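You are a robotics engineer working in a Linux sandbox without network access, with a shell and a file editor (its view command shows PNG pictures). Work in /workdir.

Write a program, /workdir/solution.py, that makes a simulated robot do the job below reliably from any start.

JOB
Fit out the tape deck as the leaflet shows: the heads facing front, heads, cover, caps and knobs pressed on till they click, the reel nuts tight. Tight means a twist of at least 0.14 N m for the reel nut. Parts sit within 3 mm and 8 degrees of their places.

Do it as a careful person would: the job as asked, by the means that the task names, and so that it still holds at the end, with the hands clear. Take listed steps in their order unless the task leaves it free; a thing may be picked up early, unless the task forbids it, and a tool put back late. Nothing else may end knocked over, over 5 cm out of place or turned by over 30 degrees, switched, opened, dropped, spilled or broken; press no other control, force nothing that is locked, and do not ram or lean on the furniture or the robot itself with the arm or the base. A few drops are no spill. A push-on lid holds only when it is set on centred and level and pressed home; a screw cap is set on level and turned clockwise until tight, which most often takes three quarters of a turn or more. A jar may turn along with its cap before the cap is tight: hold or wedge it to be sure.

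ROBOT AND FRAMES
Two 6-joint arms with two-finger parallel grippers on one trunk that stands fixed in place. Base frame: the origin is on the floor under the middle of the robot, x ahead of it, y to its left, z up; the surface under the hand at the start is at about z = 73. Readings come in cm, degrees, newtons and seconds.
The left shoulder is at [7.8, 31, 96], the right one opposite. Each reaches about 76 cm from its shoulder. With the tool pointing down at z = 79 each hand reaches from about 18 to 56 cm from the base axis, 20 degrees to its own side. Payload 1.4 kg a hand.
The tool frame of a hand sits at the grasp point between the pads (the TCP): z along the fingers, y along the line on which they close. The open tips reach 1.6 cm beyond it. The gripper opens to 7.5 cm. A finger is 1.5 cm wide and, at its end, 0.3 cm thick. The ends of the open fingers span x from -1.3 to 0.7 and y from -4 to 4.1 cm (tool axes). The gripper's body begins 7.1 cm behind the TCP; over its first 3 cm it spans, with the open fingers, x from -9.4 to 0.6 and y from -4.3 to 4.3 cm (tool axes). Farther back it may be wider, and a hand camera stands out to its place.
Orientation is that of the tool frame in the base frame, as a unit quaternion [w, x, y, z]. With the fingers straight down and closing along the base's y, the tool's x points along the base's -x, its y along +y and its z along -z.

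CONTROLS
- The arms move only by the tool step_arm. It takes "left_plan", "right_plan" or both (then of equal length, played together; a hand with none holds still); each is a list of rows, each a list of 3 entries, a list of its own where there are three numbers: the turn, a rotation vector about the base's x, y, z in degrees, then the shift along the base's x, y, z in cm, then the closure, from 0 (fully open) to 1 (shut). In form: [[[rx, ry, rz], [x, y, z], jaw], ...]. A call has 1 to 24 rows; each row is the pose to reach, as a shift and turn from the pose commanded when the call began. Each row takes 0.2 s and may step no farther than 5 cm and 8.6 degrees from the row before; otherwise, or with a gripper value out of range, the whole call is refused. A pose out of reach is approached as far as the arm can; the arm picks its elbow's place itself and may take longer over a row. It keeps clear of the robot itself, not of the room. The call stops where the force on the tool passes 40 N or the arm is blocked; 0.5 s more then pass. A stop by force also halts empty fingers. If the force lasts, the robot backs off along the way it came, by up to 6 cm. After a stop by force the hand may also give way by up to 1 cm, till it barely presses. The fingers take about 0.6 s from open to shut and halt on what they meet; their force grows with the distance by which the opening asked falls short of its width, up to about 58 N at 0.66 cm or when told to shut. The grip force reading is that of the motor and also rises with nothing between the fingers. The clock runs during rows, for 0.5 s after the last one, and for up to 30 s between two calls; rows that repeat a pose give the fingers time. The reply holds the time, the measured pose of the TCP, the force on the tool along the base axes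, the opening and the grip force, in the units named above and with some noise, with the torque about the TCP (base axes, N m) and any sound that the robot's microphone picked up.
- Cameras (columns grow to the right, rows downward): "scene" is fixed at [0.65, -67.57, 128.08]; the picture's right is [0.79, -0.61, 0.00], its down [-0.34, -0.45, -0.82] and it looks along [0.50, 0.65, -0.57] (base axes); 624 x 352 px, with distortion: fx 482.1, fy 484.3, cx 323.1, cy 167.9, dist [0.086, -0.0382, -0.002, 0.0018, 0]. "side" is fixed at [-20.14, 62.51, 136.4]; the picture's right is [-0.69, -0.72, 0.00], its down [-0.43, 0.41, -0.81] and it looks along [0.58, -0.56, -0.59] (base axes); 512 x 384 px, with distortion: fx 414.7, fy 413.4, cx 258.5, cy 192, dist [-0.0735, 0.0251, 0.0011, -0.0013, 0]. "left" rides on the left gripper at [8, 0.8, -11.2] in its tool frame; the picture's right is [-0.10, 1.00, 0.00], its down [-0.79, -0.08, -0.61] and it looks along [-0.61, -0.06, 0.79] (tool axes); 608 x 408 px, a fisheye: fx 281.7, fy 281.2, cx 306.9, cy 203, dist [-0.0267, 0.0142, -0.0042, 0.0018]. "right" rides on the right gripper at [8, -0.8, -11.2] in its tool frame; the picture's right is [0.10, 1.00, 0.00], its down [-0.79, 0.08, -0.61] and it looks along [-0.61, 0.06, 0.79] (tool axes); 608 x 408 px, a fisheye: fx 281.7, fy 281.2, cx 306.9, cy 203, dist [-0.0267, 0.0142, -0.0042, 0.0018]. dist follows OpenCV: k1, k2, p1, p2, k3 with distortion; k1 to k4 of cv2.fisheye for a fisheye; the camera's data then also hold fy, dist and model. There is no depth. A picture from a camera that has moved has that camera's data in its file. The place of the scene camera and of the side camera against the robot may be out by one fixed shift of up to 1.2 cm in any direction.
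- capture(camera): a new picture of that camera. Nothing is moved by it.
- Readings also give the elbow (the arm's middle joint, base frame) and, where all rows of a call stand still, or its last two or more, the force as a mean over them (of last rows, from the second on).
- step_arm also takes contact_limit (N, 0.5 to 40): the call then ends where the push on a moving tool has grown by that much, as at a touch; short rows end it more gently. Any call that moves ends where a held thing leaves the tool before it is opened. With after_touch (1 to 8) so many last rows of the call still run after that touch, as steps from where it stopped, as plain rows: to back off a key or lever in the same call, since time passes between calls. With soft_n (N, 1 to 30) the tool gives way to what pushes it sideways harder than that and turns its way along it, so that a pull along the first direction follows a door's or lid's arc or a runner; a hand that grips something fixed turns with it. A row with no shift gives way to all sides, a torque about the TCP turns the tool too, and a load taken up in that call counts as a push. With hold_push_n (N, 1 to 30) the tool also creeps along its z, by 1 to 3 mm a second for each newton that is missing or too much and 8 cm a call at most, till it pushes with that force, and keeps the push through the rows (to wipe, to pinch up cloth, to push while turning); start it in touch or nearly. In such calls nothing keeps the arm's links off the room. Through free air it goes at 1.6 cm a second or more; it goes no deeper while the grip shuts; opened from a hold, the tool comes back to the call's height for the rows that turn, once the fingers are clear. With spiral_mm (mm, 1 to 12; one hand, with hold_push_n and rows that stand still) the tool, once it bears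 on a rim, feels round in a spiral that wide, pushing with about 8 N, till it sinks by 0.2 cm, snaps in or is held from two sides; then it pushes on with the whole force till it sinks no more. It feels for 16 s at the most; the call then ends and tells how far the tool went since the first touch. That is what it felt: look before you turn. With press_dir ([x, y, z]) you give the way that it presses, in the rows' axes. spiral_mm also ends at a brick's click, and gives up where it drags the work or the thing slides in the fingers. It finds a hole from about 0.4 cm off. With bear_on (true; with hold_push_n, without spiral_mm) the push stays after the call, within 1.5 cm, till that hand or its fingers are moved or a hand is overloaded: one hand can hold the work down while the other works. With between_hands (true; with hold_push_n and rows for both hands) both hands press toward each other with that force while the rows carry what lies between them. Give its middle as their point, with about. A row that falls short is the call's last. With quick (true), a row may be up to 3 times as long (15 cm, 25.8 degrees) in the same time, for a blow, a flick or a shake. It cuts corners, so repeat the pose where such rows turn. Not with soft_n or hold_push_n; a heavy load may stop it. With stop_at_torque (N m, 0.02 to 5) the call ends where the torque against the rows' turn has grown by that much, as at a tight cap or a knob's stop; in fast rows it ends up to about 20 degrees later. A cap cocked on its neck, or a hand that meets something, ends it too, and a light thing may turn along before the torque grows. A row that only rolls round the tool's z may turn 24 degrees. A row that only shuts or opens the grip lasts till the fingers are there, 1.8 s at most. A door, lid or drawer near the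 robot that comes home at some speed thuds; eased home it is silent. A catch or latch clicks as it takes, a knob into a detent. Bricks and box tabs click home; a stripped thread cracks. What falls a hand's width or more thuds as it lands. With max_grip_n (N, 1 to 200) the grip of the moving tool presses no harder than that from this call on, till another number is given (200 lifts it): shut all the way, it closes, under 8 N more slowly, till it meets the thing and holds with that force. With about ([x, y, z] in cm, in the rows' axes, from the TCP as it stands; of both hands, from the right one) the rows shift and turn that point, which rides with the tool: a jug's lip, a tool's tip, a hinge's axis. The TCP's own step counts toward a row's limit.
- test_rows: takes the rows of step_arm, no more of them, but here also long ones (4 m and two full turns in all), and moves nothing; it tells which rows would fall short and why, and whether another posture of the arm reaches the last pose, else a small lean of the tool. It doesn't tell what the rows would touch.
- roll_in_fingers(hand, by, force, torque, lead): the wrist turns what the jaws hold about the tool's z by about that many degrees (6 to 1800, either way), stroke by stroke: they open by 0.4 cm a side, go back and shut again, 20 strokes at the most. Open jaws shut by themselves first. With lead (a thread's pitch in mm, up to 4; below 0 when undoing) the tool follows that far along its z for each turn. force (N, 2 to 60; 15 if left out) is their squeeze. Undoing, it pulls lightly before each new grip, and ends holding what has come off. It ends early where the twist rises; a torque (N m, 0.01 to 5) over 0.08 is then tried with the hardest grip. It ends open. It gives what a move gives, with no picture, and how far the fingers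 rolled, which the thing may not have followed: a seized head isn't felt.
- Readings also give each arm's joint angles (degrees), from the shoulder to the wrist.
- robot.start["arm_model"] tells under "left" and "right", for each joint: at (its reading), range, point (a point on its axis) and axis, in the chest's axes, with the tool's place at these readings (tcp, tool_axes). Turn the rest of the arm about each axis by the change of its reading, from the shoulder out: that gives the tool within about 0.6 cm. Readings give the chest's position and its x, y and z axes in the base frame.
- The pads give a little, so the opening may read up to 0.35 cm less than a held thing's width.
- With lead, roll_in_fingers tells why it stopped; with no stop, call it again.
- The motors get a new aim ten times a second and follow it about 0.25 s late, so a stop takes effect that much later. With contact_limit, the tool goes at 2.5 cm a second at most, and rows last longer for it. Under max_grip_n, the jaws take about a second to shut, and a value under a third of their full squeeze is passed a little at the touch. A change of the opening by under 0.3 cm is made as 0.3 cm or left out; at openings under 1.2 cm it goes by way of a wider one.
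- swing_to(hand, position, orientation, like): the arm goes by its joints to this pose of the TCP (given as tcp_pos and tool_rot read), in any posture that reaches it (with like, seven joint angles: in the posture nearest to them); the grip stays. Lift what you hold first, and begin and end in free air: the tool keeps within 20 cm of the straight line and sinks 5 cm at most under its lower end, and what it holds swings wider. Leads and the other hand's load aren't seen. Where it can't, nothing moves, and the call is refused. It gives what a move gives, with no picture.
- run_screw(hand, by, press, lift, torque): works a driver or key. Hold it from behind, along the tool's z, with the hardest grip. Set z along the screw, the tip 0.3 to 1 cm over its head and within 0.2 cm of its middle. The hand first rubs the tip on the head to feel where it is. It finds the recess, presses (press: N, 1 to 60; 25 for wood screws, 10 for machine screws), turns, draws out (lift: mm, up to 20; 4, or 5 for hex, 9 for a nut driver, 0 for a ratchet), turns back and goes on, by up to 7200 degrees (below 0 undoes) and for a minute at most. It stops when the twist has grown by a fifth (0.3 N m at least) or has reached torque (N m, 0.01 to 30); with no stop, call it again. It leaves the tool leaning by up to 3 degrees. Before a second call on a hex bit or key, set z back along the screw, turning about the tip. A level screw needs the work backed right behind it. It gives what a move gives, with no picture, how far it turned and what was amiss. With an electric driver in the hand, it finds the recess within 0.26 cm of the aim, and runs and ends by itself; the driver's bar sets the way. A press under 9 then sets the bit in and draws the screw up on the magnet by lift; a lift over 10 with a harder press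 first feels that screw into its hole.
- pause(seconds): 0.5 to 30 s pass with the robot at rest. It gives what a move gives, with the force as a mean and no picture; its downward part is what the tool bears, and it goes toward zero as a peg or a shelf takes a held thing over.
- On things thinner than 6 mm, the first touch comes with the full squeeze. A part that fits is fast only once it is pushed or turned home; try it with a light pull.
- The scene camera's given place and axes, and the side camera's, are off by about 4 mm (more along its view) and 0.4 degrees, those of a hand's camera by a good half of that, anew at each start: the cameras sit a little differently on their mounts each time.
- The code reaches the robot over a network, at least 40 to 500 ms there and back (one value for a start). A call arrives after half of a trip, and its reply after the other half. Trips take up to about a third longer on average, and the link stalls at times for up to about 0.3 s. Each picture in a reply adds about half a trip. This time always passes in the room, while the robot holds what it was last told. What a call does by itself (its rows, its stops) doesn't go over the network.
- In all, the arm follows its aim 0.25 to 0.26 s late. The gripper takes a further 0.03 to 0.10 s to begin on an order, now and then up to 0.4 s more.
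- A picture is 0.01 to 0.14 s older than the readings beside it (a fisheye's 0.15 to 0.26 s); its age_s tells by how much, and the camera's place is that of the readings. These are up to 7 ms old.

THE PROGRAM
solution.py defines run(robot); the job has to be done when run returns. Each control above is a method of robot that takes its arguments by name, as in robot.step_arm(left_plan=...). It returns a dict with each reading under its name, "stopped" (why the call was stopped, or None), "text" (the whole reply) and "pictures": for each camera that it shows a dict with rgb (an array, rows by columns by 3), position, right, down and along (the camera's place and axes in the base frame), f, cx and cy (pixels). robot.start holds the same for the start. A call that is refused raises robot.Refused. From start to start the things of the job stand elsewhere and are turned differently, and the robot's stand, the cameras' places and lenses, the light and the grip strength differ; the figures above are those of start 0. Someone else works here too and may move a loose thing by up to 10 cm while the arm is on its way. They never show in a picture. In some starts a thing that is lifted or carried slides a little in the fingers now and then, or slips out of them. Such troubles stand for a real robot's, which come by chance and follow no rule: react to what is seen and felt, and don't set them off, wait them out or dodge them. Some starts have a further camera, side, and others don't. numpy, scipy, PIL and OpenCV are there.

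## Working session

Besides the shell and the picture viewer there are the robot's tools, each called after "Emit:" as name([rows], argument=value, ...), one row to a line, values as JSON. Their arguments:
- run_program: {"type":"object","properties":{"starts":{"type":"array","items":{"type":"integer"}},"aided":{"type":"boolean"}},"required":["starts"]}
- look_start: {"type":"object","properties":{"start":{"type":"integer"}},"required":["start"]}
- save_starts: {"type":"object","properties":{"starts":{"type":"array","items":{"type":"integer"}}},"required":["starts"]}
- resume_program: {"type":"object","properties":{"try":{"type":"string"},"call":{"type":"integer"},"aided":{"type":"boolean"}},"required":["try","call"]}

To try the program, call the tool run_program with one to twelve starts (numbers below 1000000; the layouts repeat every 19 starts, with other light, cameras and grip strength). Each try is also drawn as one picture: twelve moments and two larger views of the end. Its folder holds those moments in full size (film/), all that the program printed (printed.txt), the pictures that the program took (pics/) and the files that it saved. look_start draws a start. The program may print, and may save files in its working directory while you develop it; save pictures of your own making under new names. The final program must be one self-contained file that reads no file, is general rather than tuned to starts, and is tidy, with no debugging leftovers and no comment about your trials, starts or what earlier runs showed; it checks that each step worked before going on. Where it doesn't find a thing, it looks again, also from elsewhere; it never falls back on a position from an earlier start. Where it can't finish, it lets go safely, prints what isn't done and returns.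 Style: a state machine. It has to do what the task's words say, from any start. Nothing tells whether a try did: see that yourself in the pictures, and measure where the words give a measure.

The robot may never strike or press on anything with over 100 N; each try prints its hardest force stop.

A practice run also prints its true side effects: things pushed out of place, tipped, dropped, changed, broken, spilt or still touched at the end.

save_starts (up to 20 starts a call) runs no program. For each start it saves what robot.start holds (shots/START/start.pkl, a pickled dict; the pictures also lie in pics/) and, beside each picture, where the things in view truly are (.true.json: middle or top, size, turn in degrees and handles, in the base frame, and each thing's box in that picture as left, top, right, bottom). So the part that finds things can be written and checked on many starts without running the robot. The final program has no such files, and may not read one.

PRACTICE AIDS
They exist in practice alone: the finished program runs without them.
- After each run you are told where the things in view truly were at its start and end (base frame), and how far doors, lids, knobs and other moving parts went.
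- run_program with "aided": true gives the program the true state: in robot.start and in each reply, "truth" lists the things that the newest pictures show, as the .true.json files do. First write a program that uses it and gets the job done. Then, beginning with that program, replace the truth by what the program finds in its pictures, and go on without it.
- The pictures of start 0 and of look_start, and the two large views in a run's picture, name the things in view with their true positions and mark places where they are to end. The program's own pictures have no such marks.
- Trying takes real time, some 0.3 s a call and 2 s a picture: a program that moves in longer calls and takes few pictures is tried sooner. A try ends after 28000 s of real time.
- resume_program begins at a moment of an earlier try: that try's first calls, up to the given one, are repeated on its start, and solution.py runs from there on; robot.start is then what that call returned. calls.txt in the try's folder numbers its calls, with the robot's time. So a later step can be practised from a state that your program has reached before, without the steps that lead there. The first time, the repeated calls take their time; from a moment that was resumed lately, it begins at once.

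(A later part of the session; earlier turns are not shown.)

View /workdir/v/ends025.png

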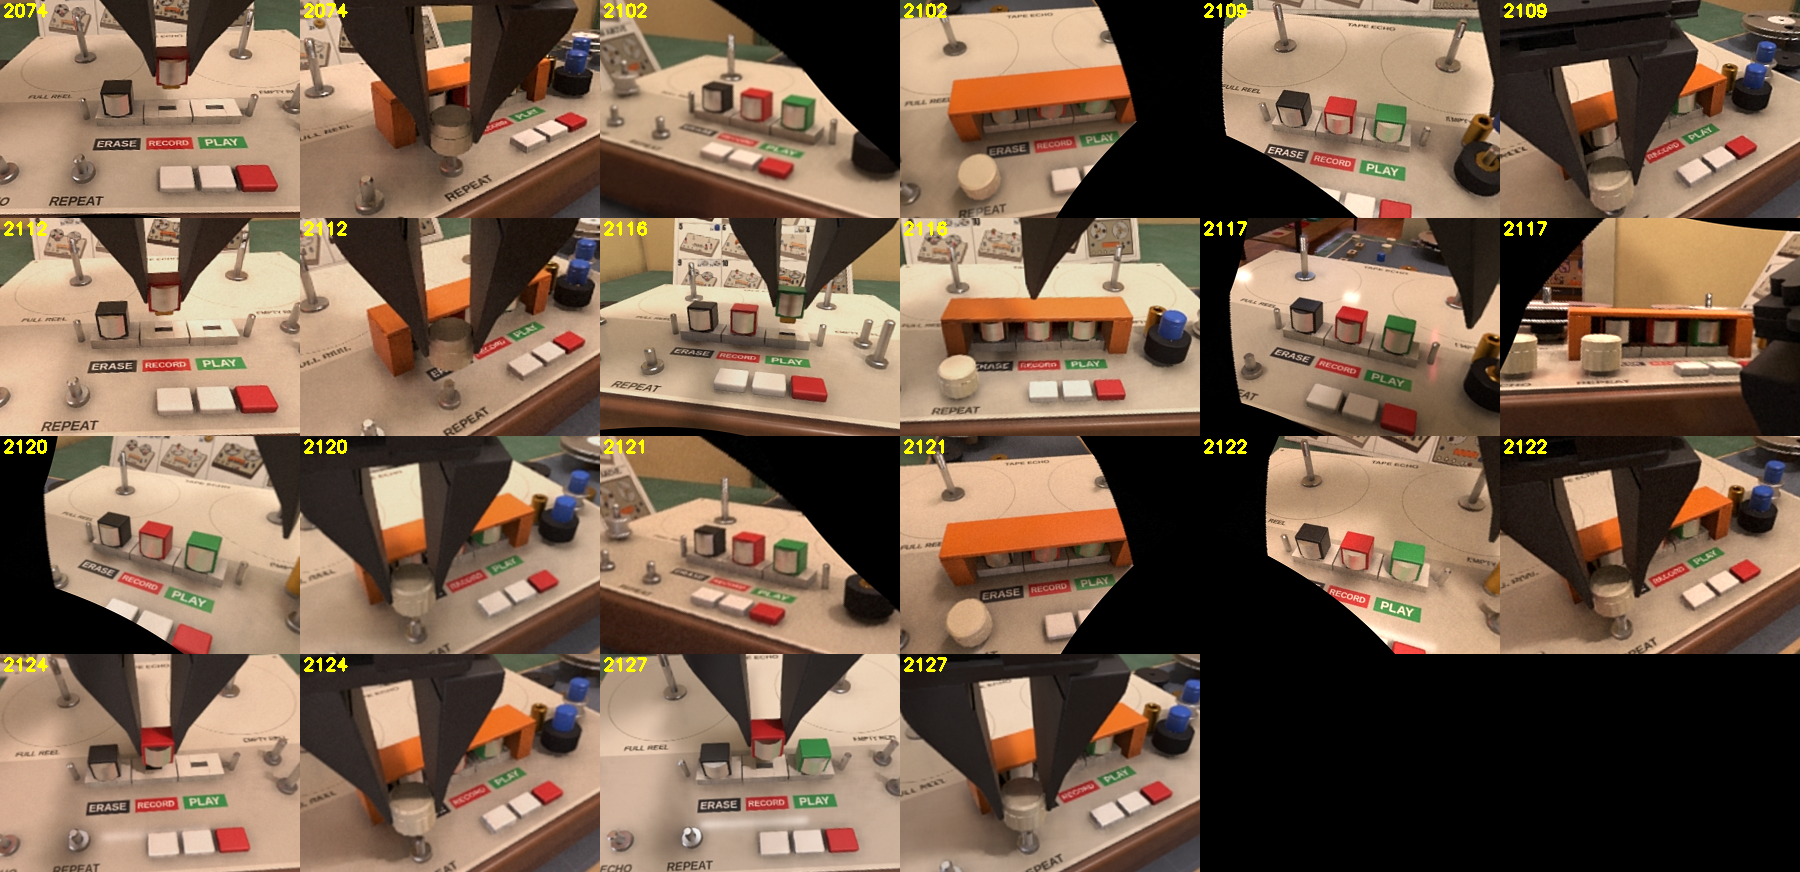

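View /workdir/runs/025_start2111/film.png

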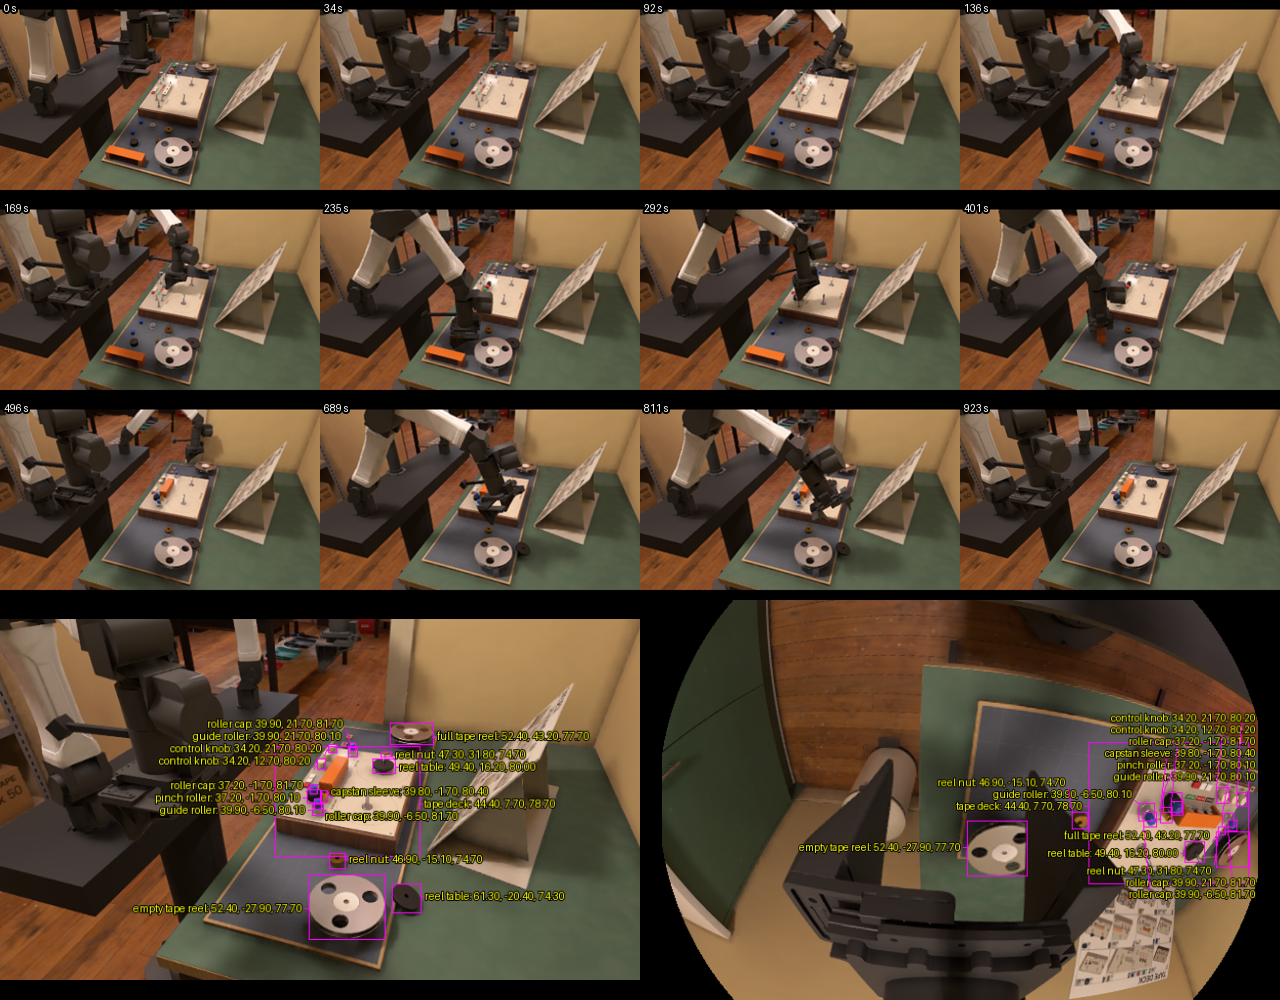

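```bash
cd /workdir; python - <<'E'
from PIL import Image, ImageDraw
d='runs/025_start2111/pics/'
sel=['411_right','422_right','424_right','426_right','430_right','440_right']
W=Image.new('RGB',(608*3,408*2))
for i,f in enumerate(sel):
    im=Image.open(d+f+'.png').convert('RGB').point(lambda v:int(255*(v/255)**0.7)); ImageDraw.Draw(im).text((5,5),f,fill=(255,255,0))
    W.paste(im,(608*(i%3),408*(i//3)))
W.save('v/a.png')
E
sed -n 362,382p runs/025_start2111/calls.txt | tr '\n' '|'; for r in runs/02[123]_*; do f=$r/log.txt; [ -f $f ] || continue; grep -E " plan reel table| dragged " $f | sed "s/^/$(basename $r) L$(( ${r##*start} % 19 )) /" ; done | cut -c1-140 | awk '/dragged/ || /c0\.[5-9] \[|c[1-9]\.[0-9] \[/'
```

```text
362 530.4 s step_arm|363 535.7 s step_arm|364 537.2 s step_arm|365 538.3 s step_arm|366 539.4 s step_arm|367 539.9 s capture|368 548.4 s step_arm|369 553.1 s step_arm|370 553.5 s capture|371 554.9 s step_arm|372 556.0 s step_arm|373 556.9 s step_arm|374 557.8 s step_arm|375 562.0 s step_arm|376 563.3 s step_arm|377 564.4 s step_arm|378 565.4 s step_arm|379 567.9 s step_arm|380 568.3 s capture|381 570.3 s step_arm|382 570.8 s capture|022_start2034 L1  366    dragged [3.4 -.97 .00] [3.0 -.32 -.12] [-1.5 4.1 4.0] snap
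022_start2036 L3  386 plan reel table 4.00 ((left 5.40 h90 t40 c0.7 [-24.  10.] h60 t40 c0.0 ))
022_start2037 L4  344    dragged [2.8 -2.1 .00] [2.8 -1.2 -.25] [-1.9 7.1 .57] snap
022_start2038 L5  350 plan reel table 3.60 ((left 5.40 h91 t30 c0.6 [-24.  10.] h60 t30 c0.0 ))
022_start2038 L5  375    dragged [-2.3 -2.6 .00] [-2.4 -1.7 -.18] [.26 5.0 .67] snap
022_start2043 L10  382 plan reel table 3.50 ((right 5.40 h148 t30 c0.5 [27. 12.] h120 t30 c0.0 ))
022_start2048 L15  349 plan reel table 4.60 ((right 5.40 h87 t50 c0.7 [24.  9.] h120 t50 c0.0 ))
022_start2050 L17  454    dragged [2.5 -2.5 .00] [2.2 -1.8 -.17] [-.54 6.2 -.10] snap
022_start2050 L17  457 plan reel table 4.30 ((left 5.40 h90 t40 c0.5 [-24.   9.] h75 t40 c0.1 ))
022_start2050 L17  513 plan reel table 4.70 ((right 5.40 h86 t50 c0.8 [24.  9.] h105 t50 c0.0 ))
023_start2054 L2  382    dragged [-2.0 -1.1 .00] [-1.7 .03 -.13] [1.1 5.2 2.6] snap
023_start2054 L2  384 plan reel table 3.80 ((right 5.40 h132 t30 c1.0 [25. 13.] h120 t30 c0.0 ))
023_start2059 L7  385    dragged [3.2 -1.4 .00] [3.0 -.53 -.23] [1.4 8.8 .45] snap
023_start2059 L7  387 plan reel table 3.80 ((left 5.40 h92 t40 c0.5 [-24.   8.] h60 t40 c0.0 ))
023_start2059 L7  413    dragged [-2.7 -2.2 .00] [-2.7 -1.7 -.24] [.63 7.1 -.91] snap
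023_start2061 L9  439 plan reel table 4.00 ((left 5.40 h90 t40 c0.6 [-23.  10.] h60 t40 c0.1 ))
023_start2061 L9  467    dragged [-1.5 -1.7 .00] [-1.5 -1.5 -.25] [.71 6.8 -.56] snap
023_start2069 L17  527    dragged [2.5 -2.4 .00] [2.4 -1.9 -.20] [-.15 9.6 -1.5] snap
```

View /workdir/v/a.png

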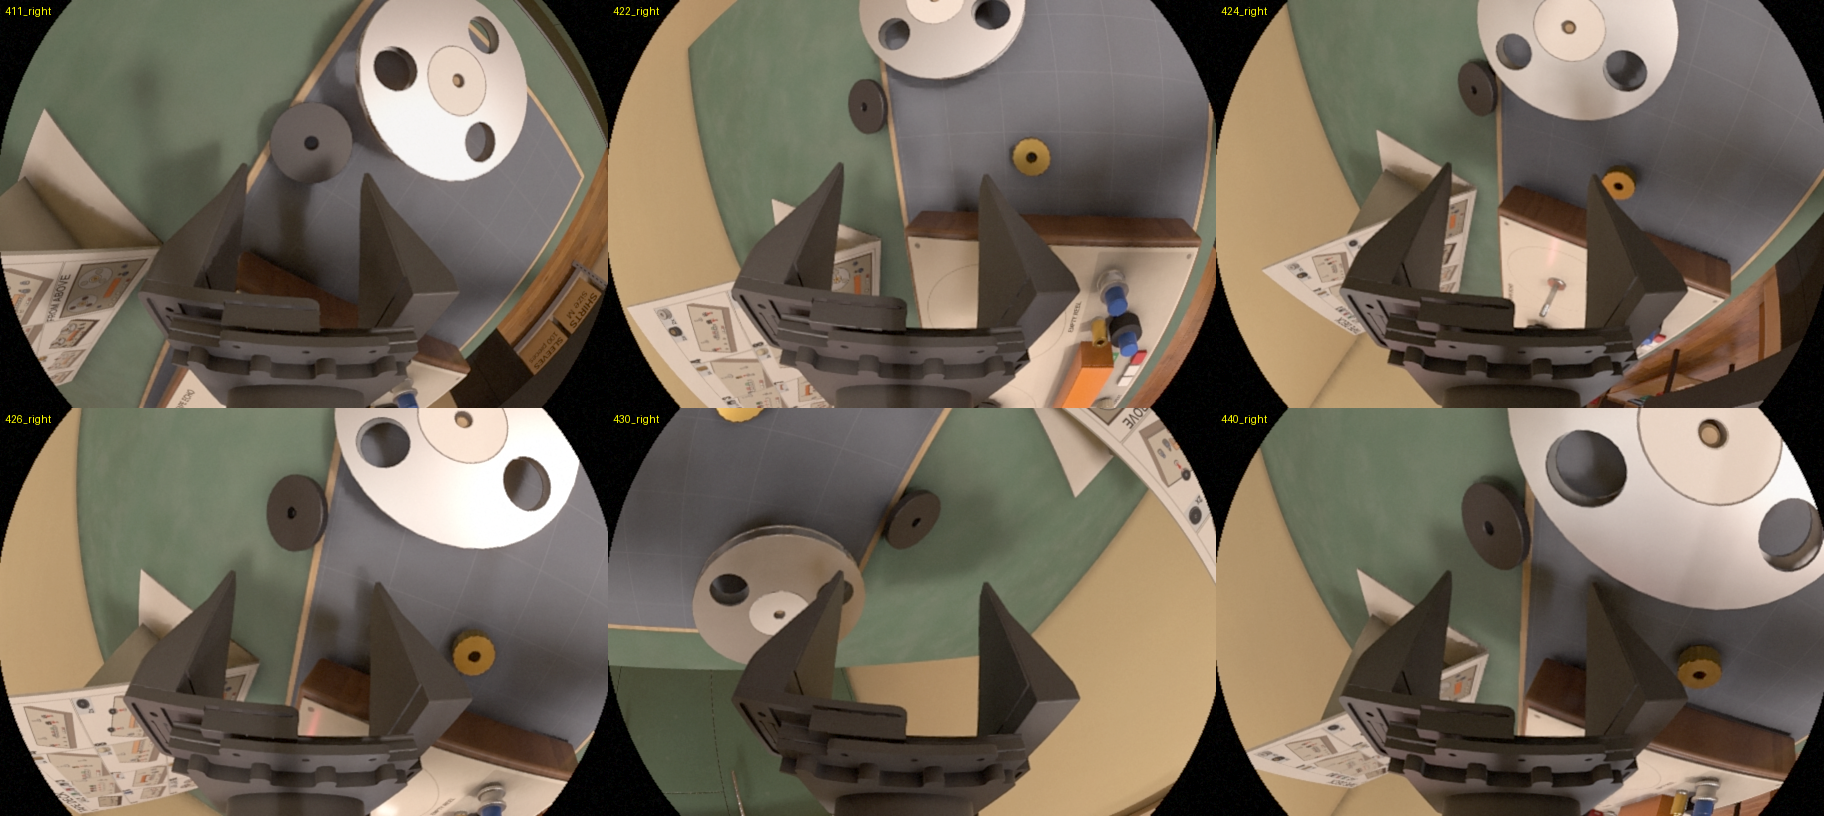

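```bash
cd /workdir; cmp solution.py dev/solution_025.py && cmp solution.py runs/025_start2127/solution.py && echo "same as tested"; grep -n -i -E "open\(|pickle|truth|/workdir|# dev|trial|layout|debug|start [0-9]" solution.py | head; sed -n 1,32p solution.py; python - <<'E'
from PIL import Image, ImageDraw
import glob
S=[2074,2102,2109,2112,2116,2117,2120,2121,2122,2124,2127]
print(sorted(glob.glob('runs/025_start2074/film/*')))
W=Image.new('RGB',(640*3,360*4))
for i,s in enumerate(S):
    f=sorted(glob.glob(f'runs/025_start{s}/film/*.png'))[-1]
    im=Image.open(f).convert('RGB'); im=im.resize((640,360),Image.LANCZOS); ImageDraw.Draw(im).text((5,5),f'{s} {f.split("/")[-1]}',fill=(255,255,0))
    W.paste(im,(640*(i%3),360*(i//3)))
W.save('v/a.png')
E
```

```text
same as tested
"""Fits out a tape deck with a two-armed robot.

The hands' cameras find the deck and the loose parts by fitting their shapes to the pictures. The marks on mat and
deck tell each camera where it truly is, which corrects the readings of the soft arms. A state machine (Job) then
takes the parts to their seats in the leaflet's order, and checks each of them before it goes on.
"""
import contextlib
import copy
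import enum
import functools
import itertools
import math
import operator
import time
from dataclasses import dataclass

import cv2
import numpy as np
from scipy.spatial import ConvexHull
from scipy.spatial.transform import Rotation

# Lengths are in cm and angles in degrees unless a name says otherwise; poses are 4 x 4 matrices.

# ---------------------------------------------------------------------------------------------- geometry

EX, EY, EZ = np.eye(3)
NO_SHIFT = np.zeros((1, 3))
first, second, inverse = operator.itemgetter(0), operator.itemgetter(1), np.linalg.inv


def length(v):
    return np.sqrt(np.einsum('...k,...k', v, v))
['runs/025_start2074/film/00_0s.png', 'runs/025_start2074/film/01_35s.png', 'runs/025_start2074/film/02_103s.png', 'runs/025_start2074/film/03_164s.png', 'runs/025_start2074/film/04_236s.png', 'runs/025_start2074/film/05_329s.png', 'runs/025_start2074/film/06_452s.png', 'runs/025_start2074/film/07_620s.png', 'runs/025_start2074/film/08_807s.png', 'runs/025_start2074/film/09_998s.png', 'runs/025_start2074/film/10_1172s.png', 'runs/025_start2074/film/11_1374s.png']
```

View /workdir/v/a.png

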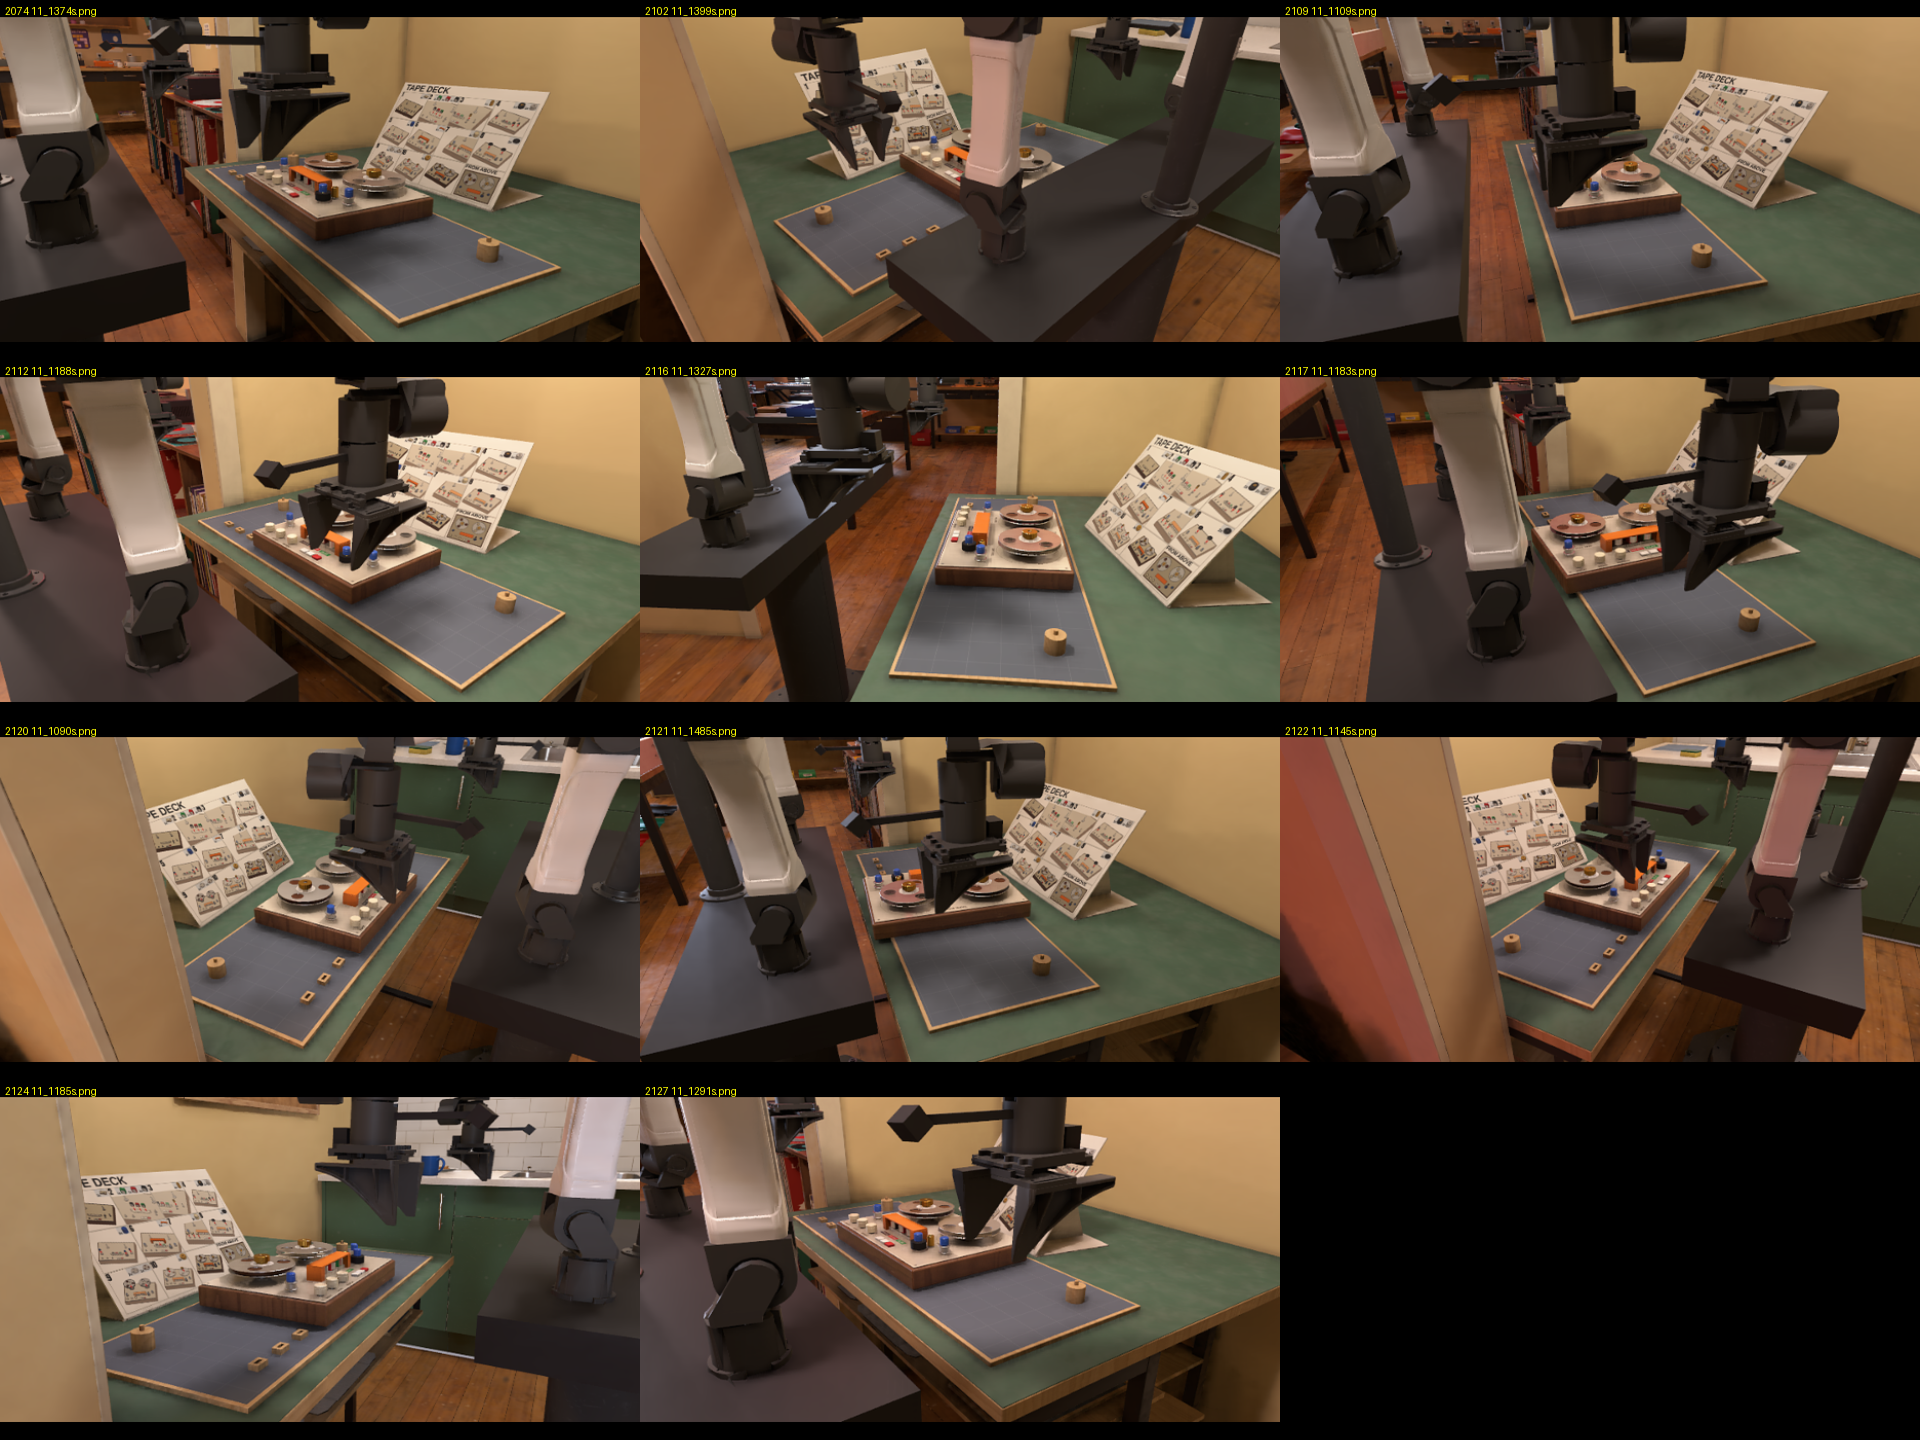

